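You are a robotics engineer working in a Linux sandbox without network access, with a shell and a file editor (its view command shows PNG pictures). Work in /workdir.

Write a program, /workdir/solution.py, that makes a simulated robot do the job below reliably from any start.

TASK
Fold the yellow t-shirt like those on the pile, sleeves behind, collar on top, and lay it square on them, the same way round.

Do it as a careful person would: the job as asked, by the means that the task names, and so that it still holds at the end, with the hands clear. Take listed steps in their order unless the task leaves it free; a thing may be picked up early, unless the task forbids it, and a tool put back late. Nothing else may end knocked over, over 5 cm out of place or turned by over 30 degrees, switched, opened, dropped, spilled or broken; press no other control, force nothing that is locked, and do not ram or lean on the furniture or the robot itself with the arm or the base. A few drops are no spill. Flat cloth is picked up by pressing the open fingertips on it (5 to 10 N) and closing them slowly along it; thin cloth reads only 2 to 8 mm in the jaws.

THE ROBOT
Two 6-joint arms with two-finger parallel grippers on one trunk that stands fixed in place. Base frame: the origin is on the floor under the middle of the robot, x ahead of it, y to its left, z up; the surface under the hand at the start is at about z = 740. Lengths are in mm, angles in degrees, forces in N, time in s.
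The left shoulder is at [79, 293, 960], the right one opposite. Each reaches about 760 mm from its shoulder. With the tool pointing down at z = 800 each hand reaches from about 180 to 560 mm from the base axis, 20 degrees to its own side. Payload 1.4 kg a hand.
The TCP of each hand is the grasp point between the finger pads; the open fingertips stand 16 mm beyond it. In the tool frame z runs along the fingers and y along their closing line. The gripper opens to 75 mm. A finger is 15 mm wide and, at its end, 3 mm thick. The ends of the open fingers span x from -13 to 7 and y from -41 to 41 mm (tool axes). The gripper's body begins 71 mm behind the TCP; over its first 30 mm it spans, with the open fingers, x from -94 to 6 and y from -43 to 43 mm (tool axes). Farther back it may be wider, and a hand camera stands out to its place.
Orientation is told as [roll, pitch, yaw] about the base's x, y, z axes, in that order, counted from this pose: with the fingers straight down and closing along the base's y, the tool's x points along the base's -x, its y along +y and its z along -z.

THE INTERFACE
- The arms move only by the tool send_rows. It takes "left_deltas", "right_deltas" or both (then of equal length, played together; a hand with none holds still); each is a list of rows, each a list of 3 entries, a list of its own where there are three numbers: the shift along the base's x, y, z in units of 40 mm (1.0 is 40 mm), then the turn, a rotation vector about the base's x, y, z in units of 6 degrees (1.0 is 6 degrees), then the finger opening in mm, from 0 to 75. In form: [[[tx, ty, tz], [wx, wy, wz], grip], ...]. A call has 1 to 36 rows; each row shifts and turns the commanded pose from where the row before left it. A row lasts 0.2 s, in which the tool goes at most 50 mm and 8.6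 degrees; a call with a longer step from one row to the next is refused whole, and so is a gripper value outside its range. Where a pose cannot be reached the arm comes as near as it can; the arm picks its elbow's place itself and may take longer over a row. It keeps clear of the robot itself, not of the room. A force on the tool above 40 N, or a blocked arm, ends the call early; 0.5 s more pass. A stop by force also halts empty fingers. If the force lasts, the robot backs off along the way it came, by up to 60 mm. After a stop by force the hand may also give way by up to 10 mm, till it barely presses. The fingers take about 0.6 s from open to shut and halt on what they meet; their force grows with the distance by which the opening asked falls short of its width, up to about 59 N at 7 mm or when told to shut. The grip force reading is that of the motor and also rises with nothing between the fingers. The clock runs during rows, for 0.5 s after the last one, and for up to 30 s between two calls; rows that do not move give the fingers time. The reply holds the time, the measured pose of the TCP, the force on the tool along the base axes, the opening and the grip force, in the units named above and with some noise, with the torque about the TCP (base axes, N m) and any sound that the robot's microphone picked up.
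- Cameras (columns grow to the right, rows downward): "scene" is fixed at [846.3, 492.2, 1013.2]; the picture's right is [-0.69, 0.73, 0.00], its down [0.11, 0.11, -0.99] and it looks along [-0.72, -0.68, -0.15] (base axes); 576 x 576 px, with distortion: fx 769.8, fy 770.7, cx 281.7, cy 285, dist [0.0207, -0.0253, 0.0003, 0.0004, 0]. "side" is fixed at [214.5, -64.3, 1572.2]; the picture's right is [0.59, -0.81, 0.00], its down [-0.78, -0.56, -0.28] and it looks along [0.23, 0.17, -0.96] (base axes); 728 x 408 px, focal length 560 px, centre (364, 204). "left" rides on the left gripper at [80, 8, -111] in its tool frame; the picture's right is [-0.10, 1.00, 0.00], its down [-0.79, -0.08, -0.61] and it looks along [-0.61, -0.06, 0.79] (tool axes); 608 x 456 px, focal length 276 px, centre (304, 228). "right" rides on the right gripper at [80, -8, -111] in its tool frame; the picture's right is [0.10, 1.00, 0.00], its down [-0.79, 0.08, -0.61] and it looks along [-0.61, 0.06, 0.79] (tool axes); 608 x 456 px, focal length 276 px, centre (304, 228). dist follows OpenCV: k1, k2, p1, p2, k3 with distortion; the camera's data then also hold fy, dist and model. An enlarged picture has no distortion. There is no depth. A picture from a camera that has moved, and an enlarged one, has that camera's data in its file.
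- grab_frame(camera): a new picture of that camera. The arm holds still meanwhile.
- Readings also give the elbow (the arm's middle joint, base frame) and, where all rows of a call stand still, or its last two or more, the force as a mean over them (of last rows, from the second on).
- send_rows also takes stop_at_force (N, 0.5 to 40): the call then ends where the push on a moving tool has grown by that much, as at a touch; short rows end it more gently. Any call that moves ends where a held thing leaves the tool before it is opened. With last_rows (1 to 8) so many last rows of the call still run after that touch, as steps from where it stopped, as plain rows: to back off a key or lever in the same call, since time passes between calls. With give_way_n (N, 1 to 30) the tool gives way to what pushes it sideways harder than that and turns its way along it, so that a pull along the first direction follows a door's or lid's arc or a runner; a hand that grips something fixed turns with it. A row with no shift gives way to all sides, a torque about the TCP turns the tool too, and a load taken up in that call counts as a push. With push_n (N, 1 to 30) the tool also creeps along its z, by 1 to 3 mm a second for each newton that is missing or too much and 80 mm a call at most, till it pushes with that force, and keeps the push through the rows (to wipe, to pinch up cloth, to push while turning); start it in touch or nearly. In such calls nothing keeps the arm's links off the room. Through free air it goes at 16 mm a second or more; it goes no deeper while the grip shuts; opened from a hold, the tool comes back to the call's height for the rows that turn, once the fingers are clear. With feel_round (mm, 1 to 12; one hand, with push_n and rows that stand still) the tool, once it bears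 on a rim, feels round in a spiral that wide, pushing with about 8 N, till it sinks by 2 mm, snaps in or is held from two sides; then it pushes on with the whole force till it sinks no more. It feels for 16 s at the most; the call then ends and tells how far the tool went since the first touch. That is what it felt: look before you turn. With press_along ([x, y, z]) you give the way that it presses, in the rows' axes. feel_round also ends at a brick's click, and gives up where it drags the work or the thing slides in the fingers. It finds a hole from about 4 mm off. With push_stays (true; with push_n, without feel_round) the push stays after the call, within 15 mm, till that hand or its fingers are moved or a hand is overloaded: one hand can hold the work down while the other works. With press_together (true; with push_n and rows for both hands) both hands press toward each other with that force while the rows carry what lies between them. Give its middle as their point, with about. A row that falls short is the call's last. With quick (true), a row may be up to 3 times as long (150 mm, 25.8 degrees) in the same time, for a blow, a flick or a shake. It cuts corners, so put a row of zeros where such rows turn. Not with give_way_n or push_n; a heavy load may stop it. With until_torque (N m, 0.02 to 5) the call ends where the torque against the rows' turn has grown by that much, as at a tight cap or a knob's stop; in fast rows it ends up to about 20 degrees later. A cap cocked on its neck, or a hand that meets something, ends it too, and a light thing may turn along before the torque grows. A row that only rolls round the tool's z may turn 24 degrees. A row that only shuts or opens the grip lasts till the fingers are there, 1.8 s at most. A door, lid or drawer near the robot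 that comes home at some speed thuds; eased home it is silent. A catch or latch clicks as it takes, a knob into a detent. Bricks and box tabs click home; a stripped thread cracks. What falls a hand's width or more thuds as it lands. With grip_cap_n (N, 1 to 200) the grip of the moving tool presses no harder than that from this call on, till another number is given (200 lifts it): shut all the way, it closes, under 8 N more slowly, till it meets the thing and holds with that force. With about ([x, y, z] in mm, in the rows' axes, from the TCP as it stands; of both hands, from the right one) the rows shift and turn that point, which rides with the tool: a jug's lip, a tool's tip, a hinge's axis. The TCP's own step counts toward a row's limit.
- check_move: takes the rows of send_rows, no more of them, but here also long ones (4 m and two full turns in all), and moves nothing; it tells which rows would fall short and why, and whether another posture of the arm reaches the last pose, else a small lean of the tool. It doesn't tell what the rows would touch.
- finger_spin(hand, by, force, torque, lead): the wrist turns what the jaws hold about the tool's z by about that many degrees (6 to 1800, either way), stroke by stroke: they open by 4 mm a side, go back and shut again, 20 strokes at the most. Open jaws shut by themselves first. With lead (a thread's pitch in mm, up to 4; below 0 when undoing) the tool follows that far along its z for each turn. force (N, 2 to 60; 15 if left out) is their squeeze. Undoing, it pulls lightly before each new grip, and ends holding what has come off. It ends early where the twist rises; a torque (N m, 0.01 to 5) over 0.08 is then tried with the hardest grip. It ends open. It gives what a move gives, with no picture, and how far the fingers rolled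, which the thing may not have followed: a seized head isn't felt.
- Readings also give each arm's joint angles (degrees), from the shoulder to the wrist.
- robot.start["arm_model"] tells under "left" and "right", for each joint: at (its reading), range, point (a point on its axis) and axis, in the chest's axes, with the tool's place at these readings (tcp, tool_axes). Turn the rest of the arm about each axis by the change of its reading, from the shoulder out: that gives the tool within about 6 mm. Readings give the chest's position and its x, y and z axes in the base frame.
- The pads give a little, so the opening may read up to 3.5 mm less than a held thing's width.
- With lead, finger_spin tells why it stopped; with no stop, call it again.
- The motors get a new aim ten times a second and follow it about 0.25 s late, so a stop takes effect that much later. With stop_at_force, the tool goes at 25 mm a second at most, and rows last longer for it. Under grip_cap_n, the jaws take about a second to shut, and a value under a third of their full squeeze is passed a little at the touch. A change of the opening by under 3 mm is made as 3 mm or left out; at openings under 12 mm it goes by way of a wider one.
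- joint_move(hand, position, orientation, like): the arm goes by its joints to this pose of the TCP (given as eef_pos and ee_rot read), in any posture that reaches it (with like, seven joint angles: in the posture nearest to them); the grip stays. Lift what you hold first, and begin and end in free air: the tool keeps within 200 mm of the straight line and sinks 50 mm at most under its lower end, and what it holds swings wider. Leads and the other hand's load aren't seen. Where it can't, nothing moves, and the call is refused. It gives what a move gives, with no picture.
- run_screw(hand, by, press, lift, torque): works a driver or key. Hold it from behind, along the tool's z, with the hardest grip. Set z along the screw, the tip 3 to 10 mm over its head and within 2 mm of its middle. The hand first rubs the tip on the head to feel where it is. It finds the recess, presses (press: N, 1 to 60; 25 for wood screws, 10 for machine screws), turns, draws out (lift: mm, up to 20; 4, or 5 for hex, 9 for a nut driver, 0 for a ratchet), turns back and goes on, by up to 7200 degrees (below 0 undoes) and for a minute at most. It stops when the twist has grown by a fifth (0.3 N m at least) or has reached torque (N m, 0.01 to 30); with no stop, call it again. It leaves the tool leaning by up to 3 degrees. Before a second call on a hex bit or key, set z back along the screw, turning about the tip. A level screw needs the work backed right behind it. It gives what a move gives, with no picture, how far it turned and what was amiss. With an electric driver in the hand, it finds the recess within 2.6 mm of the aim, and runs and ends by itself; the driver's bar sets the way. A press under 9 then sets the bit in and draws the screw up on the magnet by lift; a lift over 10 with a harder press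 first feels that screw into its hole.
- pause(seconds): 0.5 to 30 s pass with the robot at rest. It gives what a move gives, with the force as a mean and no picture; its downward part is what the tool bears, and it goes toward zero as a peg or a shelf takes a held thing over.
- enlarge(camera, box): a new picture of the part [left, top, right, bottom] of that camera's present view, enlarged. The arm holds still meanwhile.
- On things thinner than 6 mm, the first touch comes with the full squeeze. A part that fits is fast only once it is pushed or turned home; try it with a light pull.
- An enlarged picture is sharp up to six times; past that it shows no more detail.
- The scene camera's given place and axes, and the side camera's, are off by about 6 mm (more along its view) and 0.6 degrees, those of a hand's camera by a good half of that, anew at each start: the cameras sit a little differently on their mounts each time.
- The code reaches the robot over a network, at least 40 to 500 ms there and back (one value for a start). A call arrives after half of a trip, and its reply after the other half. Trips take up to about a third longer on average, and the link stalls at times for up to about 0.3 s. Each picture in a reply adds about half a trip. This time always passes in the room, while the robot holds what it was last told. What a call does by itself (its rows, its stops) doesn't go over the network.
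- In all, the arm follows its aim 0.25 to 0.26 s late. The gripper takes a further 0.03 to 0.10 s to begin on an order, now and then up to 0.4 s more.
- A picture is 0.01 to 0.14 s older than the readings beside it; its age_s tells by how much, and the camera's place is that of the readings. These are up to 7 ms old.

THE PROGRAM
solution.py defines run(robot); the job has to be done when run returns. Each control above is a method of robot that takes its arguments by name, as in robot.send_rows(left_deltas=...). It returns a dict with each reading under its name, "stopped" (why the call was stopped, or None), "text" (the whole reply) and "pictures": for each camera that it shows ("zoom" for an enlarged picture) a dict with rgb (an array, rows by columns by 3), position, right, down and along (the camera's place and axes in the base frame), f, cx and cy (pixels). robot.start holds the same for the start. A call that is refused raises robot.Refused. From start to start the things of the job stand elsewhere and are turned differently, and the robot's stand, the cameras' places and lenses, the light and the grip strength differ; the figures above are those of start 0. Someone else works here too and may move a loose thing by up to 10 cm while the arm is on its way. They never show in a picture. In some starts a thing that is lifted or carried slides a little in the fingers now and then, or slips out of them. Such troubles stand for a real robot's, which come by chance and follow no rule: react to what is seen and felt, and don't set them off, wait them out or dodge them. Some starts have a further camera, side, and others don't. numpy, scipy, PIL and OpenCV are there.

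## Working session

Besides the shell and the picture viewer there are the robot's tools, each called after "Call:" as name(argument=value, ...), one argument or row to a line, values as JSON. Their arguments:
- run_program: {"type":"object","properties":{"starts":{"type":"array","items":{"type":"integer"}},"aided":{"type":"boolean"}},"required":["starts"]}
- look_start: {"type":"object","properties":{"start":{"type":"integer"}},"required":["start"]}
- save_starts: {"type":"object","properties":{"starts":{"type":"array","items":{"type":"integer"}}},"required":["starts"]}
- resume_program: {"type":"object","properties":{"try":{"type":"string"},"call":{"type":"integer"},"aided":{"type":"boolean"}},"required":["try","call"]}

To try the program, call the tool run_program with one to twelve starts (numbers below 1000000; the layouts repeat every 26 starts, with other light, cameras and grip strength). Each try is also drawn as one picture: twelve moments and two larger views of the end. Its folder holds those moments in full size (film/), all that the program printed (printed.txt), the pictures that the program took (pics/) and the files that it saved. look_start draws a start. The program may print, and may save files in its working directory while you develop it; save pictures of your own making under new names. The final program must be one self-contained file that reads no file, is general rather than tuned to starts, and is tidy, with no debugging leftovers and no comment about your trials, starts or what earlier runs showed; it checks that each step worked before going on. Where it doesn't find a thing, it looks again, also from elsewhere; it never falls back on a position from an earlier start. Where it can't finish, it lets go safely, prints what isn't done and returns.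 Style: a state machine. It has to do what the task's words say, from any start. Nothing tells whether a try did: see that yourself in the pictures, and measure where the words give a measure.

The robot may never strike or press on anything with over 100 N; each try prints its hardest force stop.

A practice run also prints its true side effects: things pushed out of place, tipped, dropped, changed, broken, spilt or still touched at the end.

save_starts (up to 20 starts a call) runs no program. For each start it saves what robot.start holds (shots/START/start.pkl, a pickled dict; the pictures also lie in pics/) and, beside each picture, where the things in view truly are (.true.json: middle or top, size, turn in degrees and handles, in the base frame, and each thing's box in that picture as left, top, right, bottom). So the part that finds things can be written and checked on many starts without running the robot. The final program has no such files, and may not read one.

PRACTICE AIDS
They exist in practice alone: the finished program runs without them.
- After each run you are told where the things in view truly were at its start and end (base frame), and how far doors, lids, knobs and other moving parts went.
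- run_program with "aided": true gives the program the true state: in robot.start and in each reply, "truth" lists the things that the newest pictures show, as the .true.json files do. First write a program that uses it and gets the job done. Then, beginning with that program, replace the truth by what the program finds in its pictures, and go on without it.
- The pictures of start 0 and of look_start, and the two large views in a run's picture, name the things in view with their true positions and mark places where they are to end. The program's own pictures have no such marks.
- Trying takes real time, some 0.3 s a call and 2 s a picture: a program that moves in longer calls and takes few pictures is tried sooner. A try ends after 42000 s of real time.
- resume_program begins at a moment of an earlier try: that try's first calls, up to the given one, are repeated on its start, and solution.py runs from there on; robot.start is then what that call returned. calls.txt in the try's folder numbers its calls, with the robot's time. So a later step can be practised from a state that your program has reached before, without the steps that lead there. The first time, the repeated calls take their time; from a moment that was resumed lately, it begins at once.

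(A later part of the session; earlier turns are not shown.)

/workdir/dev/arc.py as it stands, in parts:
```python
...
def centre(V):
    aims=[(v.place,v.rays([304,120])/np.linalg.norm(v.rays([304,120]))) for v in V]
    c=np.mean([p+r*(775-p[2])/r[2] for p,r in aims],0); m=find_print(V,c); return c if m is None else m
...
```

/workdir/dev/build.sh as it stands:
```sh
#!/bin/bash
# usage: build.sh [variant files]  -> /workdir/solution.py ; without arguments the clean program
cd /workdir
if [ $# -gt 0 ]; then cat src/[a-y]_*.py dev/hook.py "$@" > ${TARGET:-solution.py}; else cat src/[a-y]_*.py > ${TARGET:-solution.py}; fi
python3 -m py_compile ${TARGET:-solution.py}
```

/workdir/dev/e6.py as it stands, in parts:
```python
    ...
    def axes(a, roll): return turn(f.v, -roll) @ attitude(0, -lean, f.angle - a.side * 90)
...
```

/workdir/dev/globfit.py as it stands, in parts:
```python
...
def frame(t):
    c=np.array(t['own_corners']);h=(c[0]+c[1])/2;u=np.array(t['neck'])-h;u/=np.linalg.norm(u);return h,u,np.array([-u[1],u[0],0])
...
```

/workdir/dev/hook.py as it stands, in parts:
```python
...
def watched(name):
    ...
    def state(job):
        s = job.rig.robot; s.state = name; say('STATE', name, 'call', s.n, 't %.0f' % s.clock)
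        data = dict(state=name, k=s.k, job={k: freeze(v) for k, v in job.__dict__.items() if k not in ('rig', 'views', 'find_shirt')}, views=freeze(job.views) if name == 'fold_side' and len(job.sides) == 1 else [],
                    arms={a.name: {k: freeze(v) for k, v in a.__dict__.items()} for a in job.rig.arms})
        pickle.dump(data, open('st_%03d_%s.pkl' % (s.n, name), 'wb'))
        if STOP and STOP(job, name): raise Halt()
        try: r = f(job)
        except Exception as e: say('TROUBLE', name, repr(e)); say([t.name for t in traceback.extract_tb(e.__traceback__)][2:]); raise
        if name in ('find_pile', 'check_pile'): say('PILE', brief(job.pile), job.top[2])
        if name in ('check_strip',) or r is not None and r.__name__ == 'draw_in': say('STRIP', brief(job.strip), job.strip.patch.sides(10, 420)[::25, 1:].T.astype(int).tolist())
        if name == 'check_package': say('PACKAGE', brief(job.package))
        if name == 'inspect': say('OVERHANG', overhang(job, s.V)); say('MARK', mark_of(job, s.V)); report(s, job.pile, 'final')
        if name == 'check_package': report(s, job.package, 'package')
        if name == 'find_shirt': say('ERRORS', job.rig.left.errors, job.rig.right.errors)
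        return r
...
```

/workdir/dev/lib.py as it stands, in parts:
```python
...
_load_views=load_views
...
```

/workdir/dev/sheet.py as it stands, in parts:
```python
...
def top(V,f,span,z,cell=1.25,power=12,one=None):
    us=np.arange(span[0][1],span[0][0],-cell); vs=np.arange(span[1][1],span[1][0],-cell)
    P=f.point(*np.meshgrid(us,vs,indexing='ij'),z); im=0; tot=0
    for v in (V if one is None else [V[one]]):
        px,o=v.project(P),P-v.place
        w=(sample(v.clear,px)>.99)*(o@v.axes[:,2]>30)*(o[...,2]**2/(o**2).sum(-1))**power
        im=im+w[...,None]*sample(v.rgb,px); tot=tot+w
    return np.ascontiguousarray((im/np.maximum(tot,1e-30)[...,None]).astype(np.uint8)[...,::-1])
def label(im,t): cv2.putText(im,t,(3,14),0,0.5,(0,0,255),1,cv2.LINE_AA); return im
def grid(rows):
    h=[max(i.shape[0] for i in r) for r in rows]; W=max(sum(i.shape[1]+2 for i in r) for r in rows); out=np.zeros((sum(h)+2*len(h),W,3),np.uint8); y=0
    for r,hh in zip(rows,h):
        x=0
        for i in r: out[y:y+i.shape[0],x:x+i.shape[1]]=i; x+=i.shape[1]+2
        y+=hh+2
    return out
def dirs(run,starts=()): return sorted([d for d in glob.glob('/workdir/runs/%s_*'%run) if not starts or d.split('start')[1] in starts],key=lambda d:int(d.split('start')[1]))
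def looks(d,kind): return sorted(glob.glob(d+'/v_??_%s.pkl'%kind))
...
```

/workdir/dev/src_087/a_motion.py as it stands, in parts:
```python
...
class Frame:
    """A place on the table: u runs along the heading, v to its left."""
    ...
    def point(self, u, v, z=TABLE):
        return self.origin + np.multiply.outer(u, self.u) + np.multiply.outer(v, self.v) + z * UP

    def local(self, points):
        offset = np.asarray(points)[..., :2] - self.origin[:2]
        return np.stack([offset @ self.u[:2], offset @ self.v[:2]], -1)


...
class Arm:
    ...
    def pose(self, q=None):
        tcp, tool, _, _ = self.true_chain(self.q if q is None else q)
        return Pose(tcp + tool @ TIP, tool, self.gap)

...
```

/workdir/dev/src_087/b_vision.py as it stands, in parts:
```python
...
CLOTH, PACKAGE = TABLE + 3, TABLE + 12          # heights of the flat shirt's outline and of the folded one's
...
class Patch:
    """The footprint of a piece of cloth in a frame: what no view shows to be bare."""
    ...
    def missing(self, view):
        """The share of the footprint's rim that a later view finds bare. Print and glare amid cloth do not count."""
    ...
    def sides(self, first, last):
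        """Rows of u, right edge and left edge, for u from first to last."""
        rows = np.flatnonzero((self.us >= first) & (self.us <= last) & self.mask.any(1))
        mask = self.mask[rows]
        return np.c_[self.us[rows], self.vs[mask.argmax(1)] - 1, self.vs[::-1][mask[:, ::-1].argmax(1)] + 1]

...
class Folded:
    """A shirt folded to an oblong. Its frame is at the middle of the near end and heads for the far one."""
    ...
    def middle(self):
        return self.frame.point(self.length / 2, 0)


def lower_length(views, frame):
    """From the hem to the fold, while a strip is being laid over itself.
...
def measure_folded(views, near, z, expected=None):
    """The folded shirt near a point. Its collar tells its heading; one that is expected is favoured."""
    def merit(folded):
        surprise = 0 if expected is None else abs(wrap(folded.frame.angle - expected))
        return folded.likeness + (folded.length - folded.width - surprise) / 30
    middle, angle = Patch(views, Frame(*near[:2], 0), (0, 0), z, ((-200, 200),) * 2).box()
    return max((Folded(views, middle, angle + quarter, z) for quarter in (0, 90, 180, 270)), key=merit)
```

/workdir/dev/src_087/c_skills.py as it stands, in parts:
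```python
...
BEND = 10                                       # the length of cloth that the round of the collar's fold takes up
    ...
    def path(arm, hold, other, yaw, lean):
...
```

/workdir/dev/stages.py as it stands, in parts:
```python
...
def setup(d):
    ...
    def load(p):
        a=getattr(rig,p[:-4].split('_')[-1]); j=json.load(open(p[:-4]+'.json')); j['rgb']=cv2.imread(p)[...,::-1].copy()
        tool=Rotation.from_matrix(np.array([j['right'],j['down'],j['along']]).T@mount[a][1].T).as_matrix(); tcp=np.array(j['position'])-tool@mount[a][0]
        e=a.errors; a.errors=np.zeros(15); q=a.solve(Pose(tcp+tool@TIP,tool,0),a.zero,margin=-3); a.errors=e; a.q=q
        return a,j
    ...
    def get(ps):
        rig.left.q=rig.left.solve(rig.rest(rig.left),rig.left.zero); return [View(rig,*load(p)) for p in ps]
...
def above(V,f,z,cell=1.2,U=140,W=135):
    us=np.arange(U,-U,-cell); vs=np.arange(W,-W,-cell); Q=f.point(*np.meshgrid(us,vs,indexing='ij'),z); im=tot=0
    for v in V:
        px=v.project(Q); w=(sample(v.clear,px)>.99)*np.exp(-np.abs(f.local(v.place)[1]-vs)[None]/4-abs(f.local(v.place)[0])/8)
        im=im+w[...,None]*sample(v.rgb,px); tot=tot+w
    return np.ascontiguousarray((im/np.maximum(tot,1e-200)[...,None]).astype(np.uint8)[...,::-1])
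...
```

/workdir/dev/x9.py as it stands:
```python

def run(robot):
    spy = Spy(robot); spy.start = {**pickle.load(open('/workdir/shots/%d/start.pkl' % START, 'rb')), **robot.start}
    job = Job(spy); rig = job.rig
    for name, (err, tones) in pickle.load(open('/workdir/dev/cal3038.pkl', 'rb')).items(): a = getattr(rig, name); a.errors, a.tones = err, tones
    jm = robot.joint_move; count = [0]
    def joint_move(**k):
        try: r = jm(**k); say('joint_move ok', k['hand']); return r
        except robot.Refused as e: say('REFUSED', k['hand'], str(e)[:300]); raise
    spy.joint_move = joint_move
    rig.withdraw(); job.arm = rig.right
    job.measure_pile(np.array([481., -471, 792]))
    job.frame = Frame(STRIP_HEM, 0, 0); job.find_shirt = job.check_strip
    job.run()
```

Call:
resume_program(
  try="081_start3038",
  call=203,
)

```text
start 3038: the program ran to its end; ended at 322 s after 81 calls; force stops 0; side effects: none; picture: runs/086_start3038/film.png
truly, at the start (base frame, mm): yellow t-shirt middle [418.0, 43.0, 742.0], its own corners (two of the hem, then the upper outer ends) [[196.0, -136.0, 742.0], [178.0, 197.0, 742.0], [519.0, 302.0, 743.0], [547.0, -202.0, 743.0]], the middle of its top edge [621.0, 55.0, 742.0], 100% lying open; folded yellow t-shirt middle [481.0, -471.0, 792.0], turned -107.0 degrees; folded yellow t-shirt middle [482.0, -482.0, 771.0], turned -106.0 degrees; folded yellow t-shirt middle [488.0, -475.0, 750.0], turned -108.0 degrees
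truly, at the end (base frame, mm): yellow t-shirt middle [316.0, -1.0, 756.0], its own corners (two of the hem, then the upper outer ends) [[232.0, -9.0, 750.0], [246.0, 33.0, 756.0], [306.0, -21.0, 748.0], [306.0, 28.0, 764.0]], the middle of its top edge [196.0, -9.0, 742.0], 25% lying open; folded yellow t-shirt middle [481.0, -471.0, 792.0], turned -107.0 degrees; folded yellow t-shirt middle [482.0, -482.0, 771.0], turned -106.0 degrees; folded yellow t-shirt middle [488.0, -475.0, 750.0], turned -108.0 degrees
Trouble in check_strip: 'NoneType' object has no attribute 'patch'
Trouble in check_strip: 'NoneType' object has no attribute 'patch'
Trouble in check_strip: 'NoneType' object has no attribute 'patch'
Trouble in check_strip: 'NoneType' object has no attribute 'patch'
Not done: the shirt is not folded.
```

```bash
cd /workdir && d=$(ls -td runs/*_start3038 | head -1); grep -E "^(REFUSED|STATE|TROUBLE|PACKAGE|OVERHANG|MARK|SCOOP)" $d/out.txt | cut -c1-100; dev/build.sh; cp solution.py dev/solution_087.py; cp -r src dev/src_087; python3 -m pyflakes solution.py 2>&1 | head
```

```text
REFUSED left it found no way there; nothing moved
REFUSED right it found no way there; nothing moved
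STATE check_strip call 20 t 255
STATE check_strip call 33 t 274
STATE check_strip call 45 t 289
STATE check_strip call 57 t 304
python3.13: No module named pyflakes
```

```bash
cd /workdir && sed -i "s/if name in ('check_strip',) or r is not None/if name in ('check_strip',) and job.strip or r is not None/" dev/hook.py && dev/build.sh dev/x9.py
```

```text
(no output)
```

Call:
resume_program(
  try="081_start3038",
  call=203,
)

```text
start 3038: the program ran to its end; ended at 428 s after 159 calls; force stops 0; side effects: none; picture: runs/087_start3038/film.png
truly, at the start (base frame, mm): yellow t-shirt middle [418.0, 43.0, 742.0], its own corners (two of the hem, then the upper outer ends) [[196.0, -136.0, 742.0], [178.0, 197.0, 742.0], [519.0, 302.0, 743.0], [547.0, -202.0, 743.0]], the middle of its top edge [621.0, 55.0, 742.0], 100% lying open; folded yellow t-shirt middle [481.0, -471.0, 792.0], turned -107.0 degrees; folded yellow t-shirt middle [482.0, -482.0, 771.0], turned -106.0 degrees; folded yellow t-shirt middle [488.0, -475.0, 750.0], turned -108.0 degrees
truly, at the end (base frame, mm): yellow t-shirt middle [459.0, -481.0, 817.0], its own corners (two of the hem, then the upper outer ends) [[547.0, -501.0, 812.0], [516.0, -540.0, 821.0], [480.0, -469.0, 813.0], [458.0, -513.0, 816.0]], the middle of its top edge [564.0, -503.0, 804.0], 26% lying open; folded yellow t-shirt middle [481.0, -471.0, 792.0], turned -107.0 degrees; folded yellow t-shirt middle [482.0, -482.0, 771.0], turned -106.0 degrees; folded yellow t-shirt middle [488.0, -475.0, 750.0], turned -108.0 degrees
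The shirt lies folded on the pile.
```

```bash
cd /workdir && d=$(ls -td runs/*_start3038 | head -1); grep -E "^(REFUSED|STATE|TROUBLE|PACKAGE|OVERHANG|MARK|SCOOP)" $d/out.txt | cut -c1-100; dev/build.sh; cmp solution.py dev/solution_087.py
```

```text
REFUSED left it found no way there; nothing moved
REFUSED right it found no way there; nothing moved
STATE check_strip call 20 t 255
STATE check_package call 31 t 269
PACKAGE [306.0 -4.7] 178.7 L 226 W 170 neck 0 like 1.8
STATE line_up call 49 t 287
STATE check_package call 59 t 310
PACKAGE [476.4 -162.7] -6.1 L 221 W 166 neck 0 like 1.9
STATE line_up call 75 t 325
STATE check_package call 87 t 341
PACKAGE [546.1 -144.4] -21.3 L 221 W 166 neck 0 like 1.9
STATE line_up call 103 t 358
STATE check_pile call 103 t 358
STATE lay_on call 119 t 375
SCOOP 7.7 [529.0 -182.2 740.4]
STATE inspect call 137 t 407
OVERHANG [1.0 -1.4 2.0 -4.0]
MARK [5.0 -7.8 32.4]
STATE finish call 153 t 423
```

```bash
cd /workdir && python3 - <<'EOF'
import sys; sys.path.insert(0,'/workdir/dev')
from stages import *
import lib
rig,V=lib._load_views(looks('/workdir/runs/087_start3038','inspect')[0])
f=Frame(481,-471,-17); im=above(V,f,815,0.8,135,125); k=1/.8
cv2.rectangle(im,(int((125-94.5)*k),int((135-114.5)*k)),(int((125+94.5)*k),int((135+114.5)*k)),(0,0,255),1)
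cv2.imwrite('/workdir/dev/v.jpg',im)
EOF
```

```text
(no output)
```

View /workdir/dev/v.jpg

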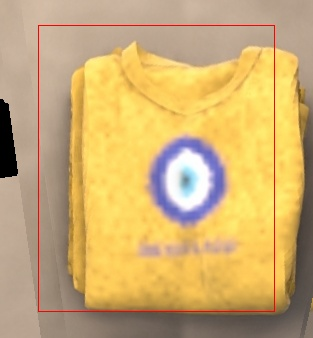

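Call:
run_program(
  starts=[3062,3063,3064,3065,3066,3067,3068,3069,3070,3071,3072,3073],
)

```text
start 3062: the program ran to its end; ended at 360 s after 275 calls; force stops 0; side effects: none; picture: runs/088_start3062/film.png
truly, at the start (base frame, mm): yellow t-shirt middle [455.0, 21.0, 742.0], its own corners (two of the hem, then the upper outer ends) [[230.0, -153.0, 742.0], [218.0, 179.0, 742.0], [561.0, 277.0, 743.0], [579.0, -227.0, 743.0]], the middle of its top edge [658.0, 28.0, 742.0], 100% lying open; folded yellow t-shirt middle [406.0, -447.0, 792.0], turned -90.0 degrees; folded yellow t-shirt middle [412.0, -454.0, 771.0], turned -89.0 degrees; folded yellow t-shirt middle [415.0, -450.0, 750.0], turned -92.0 degrees
truly, at the end (base frame, mm): yellow t-shirt middle [390.0, -453.0, 816.0], its own corners (two of the hem, then the upper outer ends) [[470.0, -449.0, 813.0], [460.0, -474.0, 816.0], [429.0, -463.0, 811.0], [429.0, -493.0, 823.0]], the middle of its top edge [500.0, -447.0, 804.0], 27% lying open; folded yellow t-shirt middle [406.0, -447.0, 792.0], turned -90.0 degrees; folded yellow t-shirt middle [412.0, -454.0, 771.0], turned -89.0 degrees; folded yellow t-shirt middle [415.0, -450.0, 750.0], turned -92.0 degrees
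The shirt lies folded on the pile.

start 3063: the program ran to its end; ended at 482 s after 416 calls; force stops 0; side effects: none; picture: runs/088_start3063/film.png
truly, at the start (base frame, mm): yellow t-shirt middle [533.0, -136.0, 742.0], its own corners (two of the hem, then the upper outer ends) [[299.0, -299.0, 742.0], [305.0, 34.0, 742.0], [651.0, 114.0, 742.0], [644.0, -390.0, 743.0]], the middle of its top edge [736.0, -140.0, 742.0], 100% lying open; folded yellow t-shirt middle [405.0, -557.0, 792.0], turned -96.0 degrees; folded yellow t-shirt middle [408.0, -568.0, 771.0], turned -95.0 degrees; folded yellow t-shirt middle [414.0, -564.0, 750.0], turned -98.0 degrees
truly, at the end (base frame, mm): yellow t-shirt middle [390.0, -553.0, 817.0], its own corners (two of the hem, then the upper outer ends) [[456.0, -545.0, 816.0], [432.0, -575.0, 816.0], [428.0, -503.0, 811.0], [422.0, -604.0, 818.0]], the middle of its top edge [496.0, -556.0, 804.0], 27% lying open; folded yellow t-shirt middle [405.0, -557.0, 792.0], turned -96.0 degrees; folded yellow t-shirt middle [408.0, -568.0, 771.0], turned -95.0 degrees; folded yellow t-shirt middle [414.0, -564.0, 750.0], turned -98.0 degrees
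Trouble in lay_on: the jaws do not hold all layers of the shirt
Trouble in lay_on: the shirt does not seem to be where it was
The shirt lies folded on the pile.

start 3064: the program ran to its end; ended at 478 s after 309 calls; force stops 0; side effects: none; picture: runs/088_start3064/film.png
truly, at the start (base frame, mm): yellow t-shirt middle [418.0, 43.0, 742.0], its own corners (two of the hem, then the upper outer ends) [[196.0, -136.0, 742.0], [178.0, 197.0, 742.0], [519.0, 302.0, 743.0], [547.0, -202.0, 743.0]], the middle of its top edge [621.0, 55.0, 742.0], 100% lying open; folded yellow t-shirt middle [481.0, -471.0, 792.0], turned -107.0 degrees; folded yellow t-shirt middle [482.0, -482.0, 771.0], turned -106.0 degrees; folded yellow t-shirt middle [488.0, -475.0, 750.0], turned -108.0 degrees
truly, at the end (base frame, mm): yellow t-shirt middle [459.0, -481.0, 816.0], its own corners (two of the hem, then the upper outer ends) [[555.0, -478.0, 812.0], [521.0, -549.0, 818.0], [489.0, -454.0, 812.0], [457.0, -530.0, 823.0]], the middle of its top edge [566.0, -505.0, 804.0], 26% lying open; folded yellow t-shirt middle [481.0, -471.0, 792.0], turned -107.0 degrees; folded yellow t-shirt middle [482.0, -482.0, 771.0], turned -106.0 degrees; folded yellow t-shirt middle [488.0, -475.0, 750.0], turned -108.0 degrees
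The shirt lies folded on the pile.

start 3065: the program ran to its end; ended at 380 s after 299 calls; force stops 0; side effects: none; picture: runs/088_start3065/film.png
truly, at the start (base frame, mm): yellow t-shirt middle [487.0, -98.0, 742.0], its own corners (two of the hem, then the upper outer ends) [[237.0, -235.0, 742.0], [277.0, 95.0, 742.0], [631.0, 139.0, 743.0], [571.0, -362.0, 743.0]], the middle of its top edge [688.0, -122.0, 742.0], 100% lying open; folded yellow t-shirt middle [507.0, -489.0, 792.0], turned -118.0 degrees; folded yellow t-shirt middle [504.0, -492.0, 771.0], turned -117.0 degrees; folded yellow t-shirt middle [512.0, -490.0, 750.0], turned -120.0 degrees
truly, at the end (base frame, mm): yellow t-shirt middle [489.0, -489.0, 816.0], its own corners (two of the hem, then the upper outer ends) [[563.0, -512.0, 813.0], [539.0, -531.0, 811.0], [529.0, -480.0, 811.0], [495.0, -538.0, 816.0]], the middle of its top edge [585.0, -545.0, 804.0], 28% lying open; folded yellow t-shirt middle [506.0, -489.0, 792.0], turned -118.0 degrees; folded yellow t-shirt middle [504.0, -492.0, 771.0], turned -117.0 degrees; folded yellow t-shirt middle [512.0, -490.0, 750.0], turned -120.0 degrees
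The shirt lies folded on the pile.

start 3066: the program ran to its end; ended at 413 s after 300 calls; force stops 0; side effects: none; picture: runs/088_start3066/film.png
truly, at the start (base frame, mm): yellow t-shirt middle [505.0, 106.0, 742.0], its own corners (two of the hem, then the upper outer ends) [[291.0, -83.0, 742.0], [258.0, 248.0, 742.0], [594.0, 368.0, 743.0], [644.0, -134.0, 743.0]], the middle of its top edge [707.0, 126.0, 742.0], 100% lying open; folded yellow t-shirt middle [475.0, -348.0, 792.0], turned -101.0 degrees; folded yellow t-shirt middle [477.0, -363.0, 771.0], turned -100.0 degrees; folded yellow t-shirt middle [483.0, -356.0, 750.0], turned -102.0 degrees
truly, at the end (base frame, mm): yellow t-shirt middle [461.0, -352.0, 814.0], its own corners (two of the hem, then the upper outer ends) [[559.0, -348.0, 812.0], [539.0, -398.0, 814.0], [422.0, -369.0, 810.0], [493.0, -386.0, 817.0]], the middle of its top edge [576.0, -364.0, 804.0], 29% lying open; folded yellow t-shirt middle [475.0, -348.0, 792.0], turned -101.0 degrees; folded yellow t-shirt middle [477.0, -363.0, 771.0], turned -100.0 degrees; folded yellow t-shirt middle [483.0, -356.0, 750.0], turned -102.0 degrees
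The shirt lies folded on the pile.

start 3067: the program ran to its end; ended at 415 s after 297 calls; force stops 0; side effects: none; picture: runs/088_start3067/film.png
truly, at the start (base frame, mm): yellow t-shirt middle [540.0, 103.0, 742.0], its own corners (two of the hem, then the upper outer ends) [[302.0, -53.0, 742.0], [316.0, 279.0, 742.0], [666.0, 350.0, 743.0], [644.0, -154.0, 743.0]], the middle of its top edge [743.0, 94.0, 742.0], 100% lying open; folded yellow t-shirt middle [492.0, -352.0, 792.0], turned -91.0 degrees; folded yellow t-shirt middle [497.0, -359.0, 771.0], turned -90.0 degrees; folded yellow t-shirt middle [501.0, -355.0, 750.0], turned -93.0 degrees
truly, at the end (base frame, mm): yellow t-shirt middle [484.0, -354.0, 816.0], its own corners (two of the hem, then the upper outer ends) [[570.0, -329.0, 819.0], [573.0, -378.0, 818.0], [495.0, -326.0, 811.0], [515.0, -408.0, 819.0]], the middle of its top edge [585.0, -358.0, 805.0], 26% lying open; folded yellow t-shirt middle [492.0, -352.0, 792.0], turned -91.0 degrees; folded yellow t-shirt middle [497.0, -359.0, 771.0], turned -90.0 degrees; folded yellow t-shirt middle [501.0, -355.0, 750.0], turned -93.0 degrees
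The shirt lies folded on the pile.

start 3068: the program ran to its end; ended at 379 s after 302 calls; force stops 0; side effects: none; picture: runs/088_start3068/film.png
truly, at the start (base frame, mm): yellow t-shirt middle [519.0, 19.0, 742.0], its own corners (two of the hem, then the upper outer ends) [[313.0, -179.0, 742.0], [266.0, 151.0, 742.0], [597.0, 285.0, 743.0], [668.0, -215.0, 743.0]], the middle of its top edge [720.0, 47.0, 742.0], 100% lying open; folded yellow t-shirt middle [456.0, -316.0, 792.0], turned -99.0 degrees; folded yellow t-shirt middle [458.0, -329.0, 771.0], turned -98.0 degrees; folded yellow t-shirt middle [464.0, -325.0, 750.0], turned -100.0 degrees
truly, at the end (base frame, mm): yellow t-shirt middle [445.0, -312.0, 815.0], its own corners (two of the hem, then the upper outer ends) [[531.0, -309.0, 811.0], [518.0, -351.0, 813.0], [445.0, -367.0, 811.0], [444.0, -290.0, 812.0]], the middle of its top edge [556.0, -332.0, 809.0], 28% lying open; folded yellow t-shirt middle [456.0, -316.0, 792.0], turned -99.0 degrees; folded yellow t-shirt middle [458.0, -329.0, 771.0], turned -98.0 degrees; folded yellow t-shirt middle [464.0, -325.0, 750.0], turned -100.0 degrees
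The shirt lies folded on the pile.

start 3069: the program ran to its end; ended at 313 s after 275 calls; force stops 0; side effects: none; picture: runs/088_start3069/film.png
truly, at the start (base frame, mm): yellow t-shirt middle [446.0, 56.0, 742.0], its own corners (two of the hem, then the upper outer ends) [[226.0, -126.0, 742.0], [204.0, 206.0, 742.0], [544.0, 315.0, 743.0], [577.0, -189.0, 743.0]], the middle of its top edge [648.0, 69.0, 742.0], 100% lying open; folded yellow t-shirt middle [297.0, -368.0, 792.0], turned -99.0 degrees; folded yellow t-shirt middle [299.0, -382.0, 771.0], turned -98.0 degrees; folded yellow t-shirt middle [305.0, -378.0, 750.0], turned -101.0 degrees
truly, at the end (base frame, mm): yellow t-shirt middle [285.0, -377.0, 817.0], its own corners (two of the hem, then the upper outer ends) [[374.0, -376.0, 815.0], [360.0, -414.0, 814.0], [321.0, -354.0, 811.0], [297.0, -439.0, 824.0]], the middle of its top edge [391.0, -404.0, 804.0], 26% lying open; folded yellow t-shirt middle [297.0, -368.0, 792.0], turned -99.0 degrees; folded yellow t-shirt middle [299.0, -382.0, 771.0], turned -98.0 degrees; folded yellow t-shirt middle [305.0, -378.0, 750.0], turned -101.0 degrees
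The shirt lies folded on the pile.

start 3070: the program ran to its end; ended at 372 s after 300 calls; force stops 0; side effects: none; picture: runs/088_start3070/film.png
truly, at the start (base frame, mm): yellow t-shirt middle [498.0, 139.0, 742.0], its own corners (two of the hem, then the upper outer ends) [[315.0, -81.0, 742.0], [232.0, 242.0, 742.0], [546.0, 412.0, 743.0], [672.0, -77.0, 743.0]], the middle of its top edge [694.0, 190.0, 742.0], 100% lying open
truly, at the end (base frame, mm): yellow t-shirt middle [526.0, -367.0, 815.0], its own corners (two of the hem, then the upper outer ends) [[624.0, -333.0, 812.0], [601.0, -370.0, 821.0], [547.0, -374.0, 810.0], [542.0, -408.0, 817.0]], the middle of its top edge [631.0, -380.0, 804.0], 27% lying open; folded yellow t-shirt middle [540.0, -360.0, 792.0], turned -93.0 degrees; folded yellow t-shirt middle [544.0, -368.0, 771.0], turned -91.0 degrees; folded yellow t-shirt middle [549.0, -365.0, 750.0], turned -94.0 degrees
The shirt lies folded on the pile.

start 3071: the program ran to its end; ended at 423 s after 301 calls; force stops 0; side effects: none; picture: runs/088_start3071/film.png
truly, at the start (base frame, mm): yellow t-shirt middle [415.0, -22.0, 742.0], its own corners (two of the hem, then the upper outer ends) [[170.0, -168.0, 742.0], [198.0, 164.0, 742.0], [551.0, 220.0, 743.0], [508.0, -283.0, 743.0]], the middle of its top edge [617.0, -38.0, 742.0], 100% lying open; folded yellow t-shirt middle [382.0, -492.0, 792.0], turned -72.0 degrees; folded yellow t-shirt middle [388.0, -497.0, 771.0], turned -71.0 degrees; folded yellow t-shirt middle [391.0, -488.0, 750.0], turned -73.0 degrees
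truly, at the end (base frame, mm): yellow t-shirt middle [369.0, -504.0, 815.0], its own corners (two of the hem, then the upper outer ends) [[457.0, -468.0, 813.0], [456.0, -494.0, 817.0], [358.0, -466.0, 811.0], [411.0, -555.0, 817.0]], the middle of its top edge [469.0, -467.0, 804.0], 25% lying open; folded yellow t-shirt middle [382.0, -492.0, 792.0], turned -72.0 degrees; folded yellow t-shirt middle [388.0, -497.0, 771.0], turned -71.0 degrees; folded yellow t-shirt middle [391.0, -488.0, 750.0], turned -73.0 degrees
The shirt lies folded on the pile.

start 3072: the program ran to its end; ended at 398 s after 305 calls; force stops 0; side effects: none; picture: runs/088_start3072/film.png
truly, at the start (base frame, mm): yellow t-shirt middle [430.0, 33.0, 742.0], its own corners (two of the hem, then the upper outer ends) [[202.0, -138.0, 742.0], [195.0, 195.0, 742.0], [540.0, 288.0, 743.0], [550.0, -217.0, 743.0]], the middle of its top edge [633.0, 38.0, 742.0], 100% lying open; folded yellow t-shirt middle [444.0, -409.0, 792.0], turned -104.0 degrees; folded yellow t-shirt middle [445.0, -422.0, 771.0], turned -103.0 degrees; folded yellow t-shirt middle [451.0, -415.0, 750.0], turned -105.0 degrees
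truly, at the end (base frame, mm): yellow t-shirt middle [439.0, -408.0, 815.0], its own corners (two of the hem, then the upper outer ends) [[522.0, -408.0, 811.0], [499.0, -458.0, 811.0], [478.0, -384.0, 811.0], [448.0, -458.0, 816.0]], the middle of its top edge [544.0, -448.0, 804.0], 28% lying open; folded yellow t-shirt middle [444.0, -409.0, 792.0], turned -104.0 degrees; folded yellow t-shirt middle [445.0, -422.0, 771.0], turned -103.0 degrees; folded yellow t-shirt middle [451.0, -415.0, 750.0], turned -105.0 degrees
The shirt lies folded on the pile.

start 3073: the program ran to its end; ended at 384 s after 276 calls; force stops 0; side effects: none; picture: runs/088_start3073/film.png
truly, at the start (base frame, mm): yellow t-shirt middle [464.0, 90.0, 742.0], its own corners (two of the hem, then the upper outer ends) [[223.0, -62.0, 742.0], [243.0, 270.0, 742.0], [594.0, 335.0, 743.0], [563.0, -169.0, 743.0]], the middle of its top edge [666.0, 78.0, 742.0], 100% lying open; folded yellow t-shirt middle [368.0, -347.0, 792.0], turned -96.0 degrees; folded yellow t-shirt middle [370.0, -358.0, 771.0], turned -95.0 degrees; folded yellow t-shirt middle [376.0, -354.0, 750.0], turned -98.0 degrees
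truly, at the end (base frame, mm): yellow t-shirt middle [351.0, -356.0, 815.0], its own corners (two of the hem, then the upper outer ends) [[434.0, -334.0, 811.0], [416.0, -377.0, 812.0], [390.0, -313.0, 812.0], [354.0, -417.0, 818.0]], the middle of its top edge [470.0, -360.0, 804.0], 28% lying open; folded yellow t-shirt middle [368.0, -347.0, 792.0], turned -96.0 degrees; folded yellow t-shirt middle [370.0, -358.0, 771.0], turned -95.0 degrees; folded yellow t-shirt middle [376.0, -354.0, 750.0], turned -98.0 degrees
The shirt lies folded on the pile.
```

Call:
save_starts(
  starts=[3062,3063,3064,3065,3066,3067,3068,3069,3070,3071,3072,3073],
)

```text
shots/3062: start.pkl, pics/000_scene.true.json, pics/000_right.true.json, pics/000_left.true.json, pics/000_side.true.json
shots/3063: start.pkl, pics/000_scene.true.json, pics/000_right.true.json, pics/000_left.true.json, pics/000_side.true.json
shots/3064: start.pkl, pics/000_scene.true.json, pics/000_right.true.json, pics/000_left.true.json, pics/000_side.true.json
shots/3065: start.pkl, pics/000_scene.true.json, pics/000_right.true.json, pics/000_left.true.json, pics/000_side.true.json
shots/3066: start.pkl, pics/000_scene.true.json, pics/000_right.true.json, pics/000_left.true.json, pics/000_side.true.json
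shots/3067: start.pkl, pics/000_scene.true.json, pics/000_right.true.json, pics/000_left.true.json, pics/000_side.true.json
shots/3068: start.pkl, pics/000_scene.true.json, pics/000_right.true.json, pics/000_left.true.json, pics/000_side.true.json
shots/3069: start.pkl, pics/000_scene.true.json, pics/000_right.true.json, pics/000_left.true.json, pics/000_side.true.json
shots/3070: start.pkl, pics/000_scene.true.json, pics/000_right.true.json, pics/000_left.true.json, pics/000_side.true.json
shots/3071: start.pkl, pics/000_scene.true.json, pics/000_right.true.json, pics/000_left.true.json, pics/000_side.true.json
shots/3072: start.pkl, pics/000_scene.true.json, pics/000_right.true.json, pics/000_left.true.json, pics/000_side.true.json
shots/3073: start.pkl, pics/000_scene.true.json, pics/000_right.true.json, pics/000_left.true.json, pics/000_side.true.json
```

```bash
cd /workdir && python3 dev/final3.py 088
```

```text
3062 before 188 | R98 L98 N119 F107 | end 196x226
3063 before 186 | R96 L102 N121 F119 | end 197x240
3064 before 173 | R102 L94 N113 F103 | end 195x216
3065 before 187 | R102 L96 N111 F109 | end 198x220
3066 before 194 | R96 L106 N109 F113 | end 202x222
3067 before 182 | R98 L100 N107 F105 | end 198x212
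3068 before 186 | R94 L112 N111 F115 | end 206x226
3069 before 188 | R110 L90 N109 F115 | end 201x224
3070 before 180 | R96 L94 N111 F109 | end 191x220
3071 before 172 | R98 L96 N119 F109 | end 193x228
3072 before 188 | R100 L98 N105 F121 | end 199x226
3073 before 182 | R102 L94 N117 F115 | end 196x232
mean before 184 | R100 L98 N113 F112 | end 198x224 (pile R93 L92 N110 F109, 186x219)
sd   before 6 | R4 L6 N5 F5 | end 4x7
```

View /workdir/dev/v.jpg

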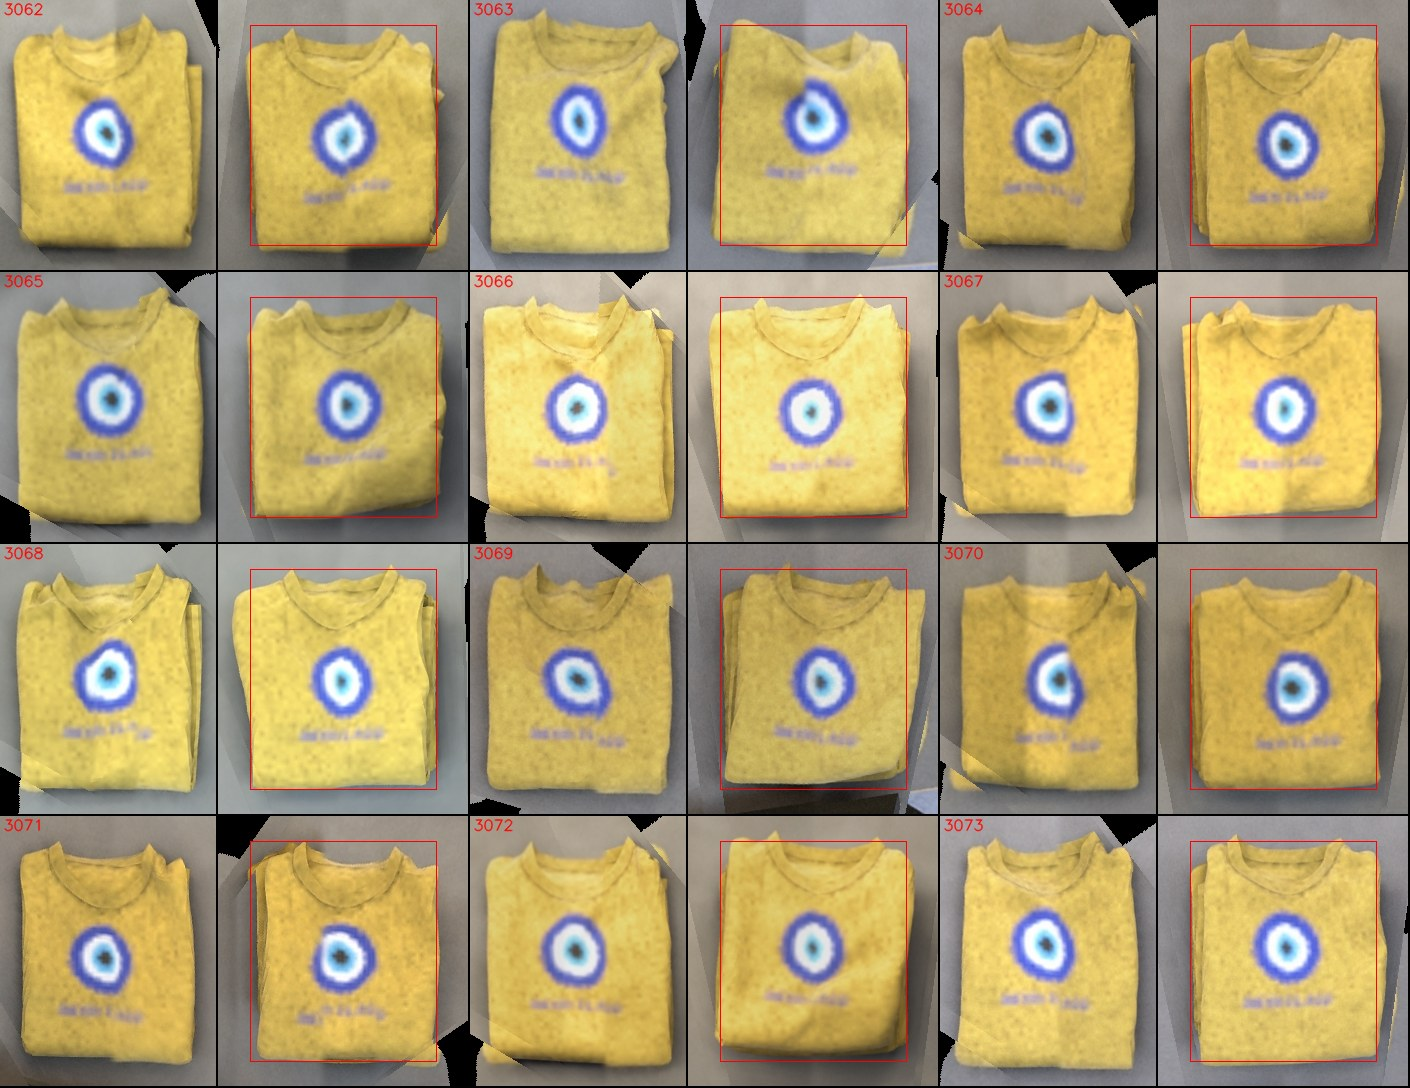

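```bash
cd /workdir && cat > dev/retry.py <<'EOF'
import sys; sys.path.insert(0,'/workdir/dev')
from stages import *
from arc import centre
rows=[]
for spec in sys.argv[1:]:
    d=dirs(spec[:3],[spec[4:]])[0]; P,pairs,get=setup(d); last=max(k for k,p in enumerate(P) if 'left' in p)
    z=lambda p:json.load(open(p[:-4]+'.json'))['position'][2]
    Q=P[last+2:]; k=0; row=[]
    while k<len(Q):
        if z(Q[k])>1010:
            V=get(Q[k:k+4]); m=centre(V); k+=4
            if m[2]<790: pk=measure_folded(V,m,PACKAGE); K=V; print(Q[k-4][-13:-10],'package',pk.middle()[:2],'%.0f %.0fx%.0f'%(pk.frame.angle,pk.length,pk.width))
        else:
            v=get([Q[k]])[0]; o=v.arm.pose(v.q); k+=1
            if o.axes[2,2]>-.9:
                e=lambda p:np.median(p.sides(.49*pk.length-15,.49*pk.length+15)[:,1])
                try: de=e(Patch([v],pk.frame,(110,0),CLOTH))-e(pk.patch)
                except Trouble: de=np.nan
                print(Q[k-1][-13:-10],'   scoop look',o.tip,o.axes[:,2]*10,'missing %.2f'%pk.patch.missing(v),'edge',de)
                row+=[label(above(K,Frame(*pk.middle()[:2],pk.frame.angle),760,1.5,135,112),spec[4:]),cv2.resize(v.rgb[:330],(300,163))]
    rows.append(row)
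cv2.imwrite('/workdir/dev/v.jpg',grid(rows),[cv2.IMWRITE_JPEG_QUALITY,88])
EOF
python3 dev/retry.py 081:3037 088:3063
```

```text
227 package [ 319.9   -4.9] -175 170x178
258 package [ 437.8 -202.7] -4 244x178
292    scoop look [ 427.8 -303.0  829.6] [   2.3    8.1   -5.3] missing 0.00 edge 8.0
315 package [ 434.0 -209.6] -4 238x172
332 package [ 435.2 -210.1] -1 235x172
366    scoop look [ 432.8 -300.3  830.1] [   1.9    8.2   -5.4] missing 0.00 edge 22.0
374 package [ 433.5 -209.2] -4 238x172
391 package [ 435.3 -209.7] -2 236x174
424    scoop look [ 431.3 -299.8  828.2] [   1.9    8.3   -5.3] missing 0.00 edge 22.0
229 package [ 333.9   -6.9] -177 152x182
260 package [ 444.5 -199.6] -2 247x180
294    scoop look [ 438.4 -300.4  828.8] [   2.1    8.2   -5.4] missing 0.00 edge 6.0
317 package [ 440.1 -206.5] -1 236x168
334 package [ 440.8 -205.1] 0 235x172
368    scoop look [ 444.1 -299.5  830.9] [   1.7    8.3   -5.3] missing 0.00 edge 20.0
376 package [ 440.8 -206.8] -1 236x168
393 package [ 441.0 -204.9] 0 235x172
426    scoop look [ 444.0 -299.5  829.9] [   1.6    8.3   -5.4] missing 0.00 edge 18.0
```

View /workdir/dev/v.jpg

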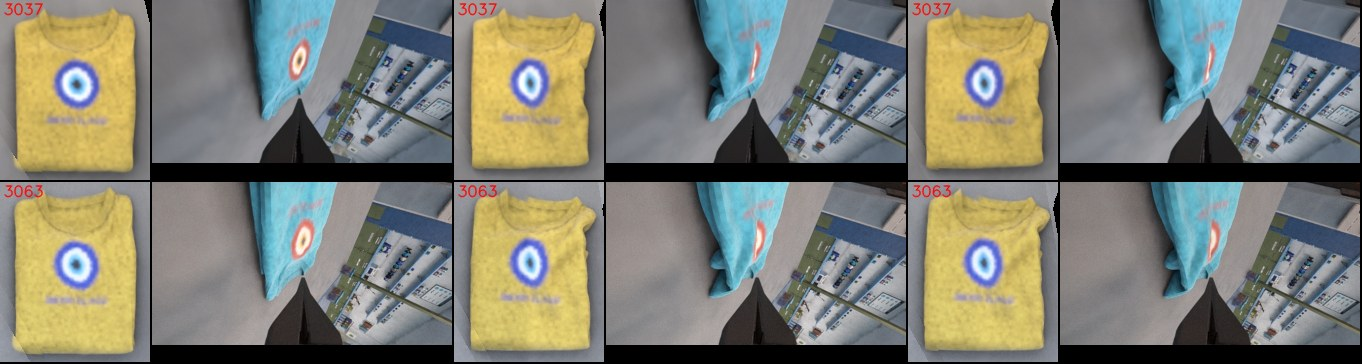

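```bash
cd /workdir && cat > dev/len21.py <<'EOF'
import sys; sys.path.insert(0,'/workdir/dev')
from stages import *
def one(d):
    P,pairs,get=setup(d); last=max(k for k,p in enumerate(P) if 'left' in p)
    z=lambda p:json.load(open(p[:-4]+'.json'))['position'][2]
    high=[k for k in range(last) if 'left' in P[k] and z(P[k])>1000][-1]; S=pairs(P[high-2:high+2])
    s=Folded(S,np.array([468,5,743.]),0,CLOTH,300); A=pairs(P[last:last+2]); low=lower_length(A,s.frame)
    R=[p for p in P[last+2:] if z(p)>1010]; K=get(R[:4]); pk=measure_folded(K,s.frame.point(93,0),PACKAGE,180)
    return '%s layout %d strip %.0f formed %.0f package %.0f fold at %.0f'%(d[-4:],int(d[-4:])%26,s.length,s.length-BEND-low,pk.length,s.frame.local(pk.frame.origin)[0]),[label(top(S,s.frame,((-120,460),(-140,140)),745,2.9),d[-4:]),cv2.resize(A[0].rgb[:300,60:550,::-1],(327,200)),top(K,s.frame,((-120,240),(-140,140)),757,1.8)]
R=Pool(2).map(one,dirs('088')+dirs('081',['3037']))
for r in R: print(r[0])
cv2.imwrite('/workdir/dev/v.jpg',grid([R[1][1]+R[0][1]]),[cv2.IMWRITE_JPEG_QUALITY,88])
EOF
python3 dev/len21.py
```

```text
3062 layout 20 strip 436 formed 223 package 224 fold at 154
3063 layout 21 strip 448 formed 228 package 154 fold at 150
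3064 layout 22 strip 438 formed 213 package 223 fold at 161
3065 layout 23 strip 442 formed 228 package 232 fold at 181
3066 layout 24 strip 443 formed 215 package 224 fold at 180
3067 layout 25 strip 443 formed 212 package 211 fold at 185
3068 layout 0 strip 443 formed 218 package 223 fold at 181
3069 layout 1 strip 439 formed 211 package 222 fold at 181
3070 layout 2 strip 443 formed 207 package 221 fold at 181
3071 layout 3 strip 436 formed 209 package 211 fold at 178
3072 layout 4 strip 440 formed 219 package 224 fold at 177
3073 layout 5 strip 441 formed 228 package 232 fold at 164
3037 layout 21 strip 447 formed 238 package 169 fold at 147
```

View /workdir/dev/v.jpg

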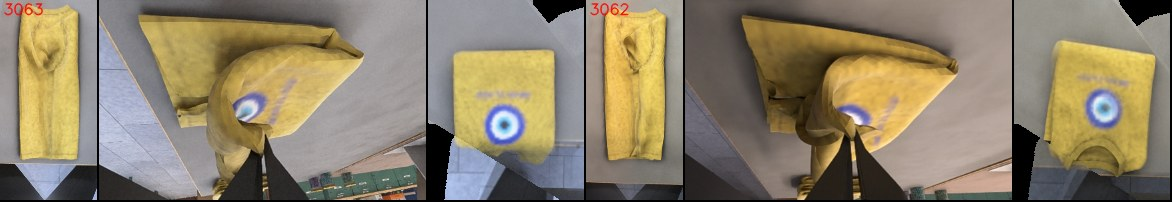

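```bash
cd /workdir && cmp solution.py dev/solution_087.py && echo same; wc solution.py; ls; ls dev | head -100
```

```text
same
 1509 10208 79640 solution.py
__pycache__
dev
pics
runs
shots
solution.py
src
start0
__pycache__
arc
arc.py
arc2.pkl
arc2.py
arc3.py
arc4.pkl
arc4.py
arc5.py
arc_old
arcpics.py
arcview.py
build.sh
cal3038.pkl
camfit.py
clean.py
cmp.py
collar_stats.py
conf.py
crop.py
dbg.py
dry.py
dry_old.py
e1.py
e10.py
e11.py
e2.py
e3.py
e4.py
e5.py
e6.py
e7.py
e8.py
e9.py
ed.py
ends.py
ends2.py
fin.py
final.py
final2.py
final3.py
fric.py
gf.pkl
globfit.py
halves.py
hm.py
hook.py
kin.py
laid.py
last.sh
len21.py
lens.py
lib.py
loop.py
m_right.jpg
m_scene.jpg
m_side.jpg
meas.py
mont.py
obs.py
pic.py
piles.pkl
relief.py
rep.sh
retry.py
shear.py
sheet.py
show.py
slv.py
snaps.py
solution_052.py
solution_055.py
solution_065.py
solution_069.py
solution_076.py
solution_082.py
solution_087.py
src_043
src_045
src_051
src_052
src_055
src_065
src_069
src_076
src_082
src_087
src_old
src_old2
src_old3
src_old4
src_old5
src_old6
src_old7
src_old8
stages.py
steps.py
steps2.py
stiff.py
sum.sh
```

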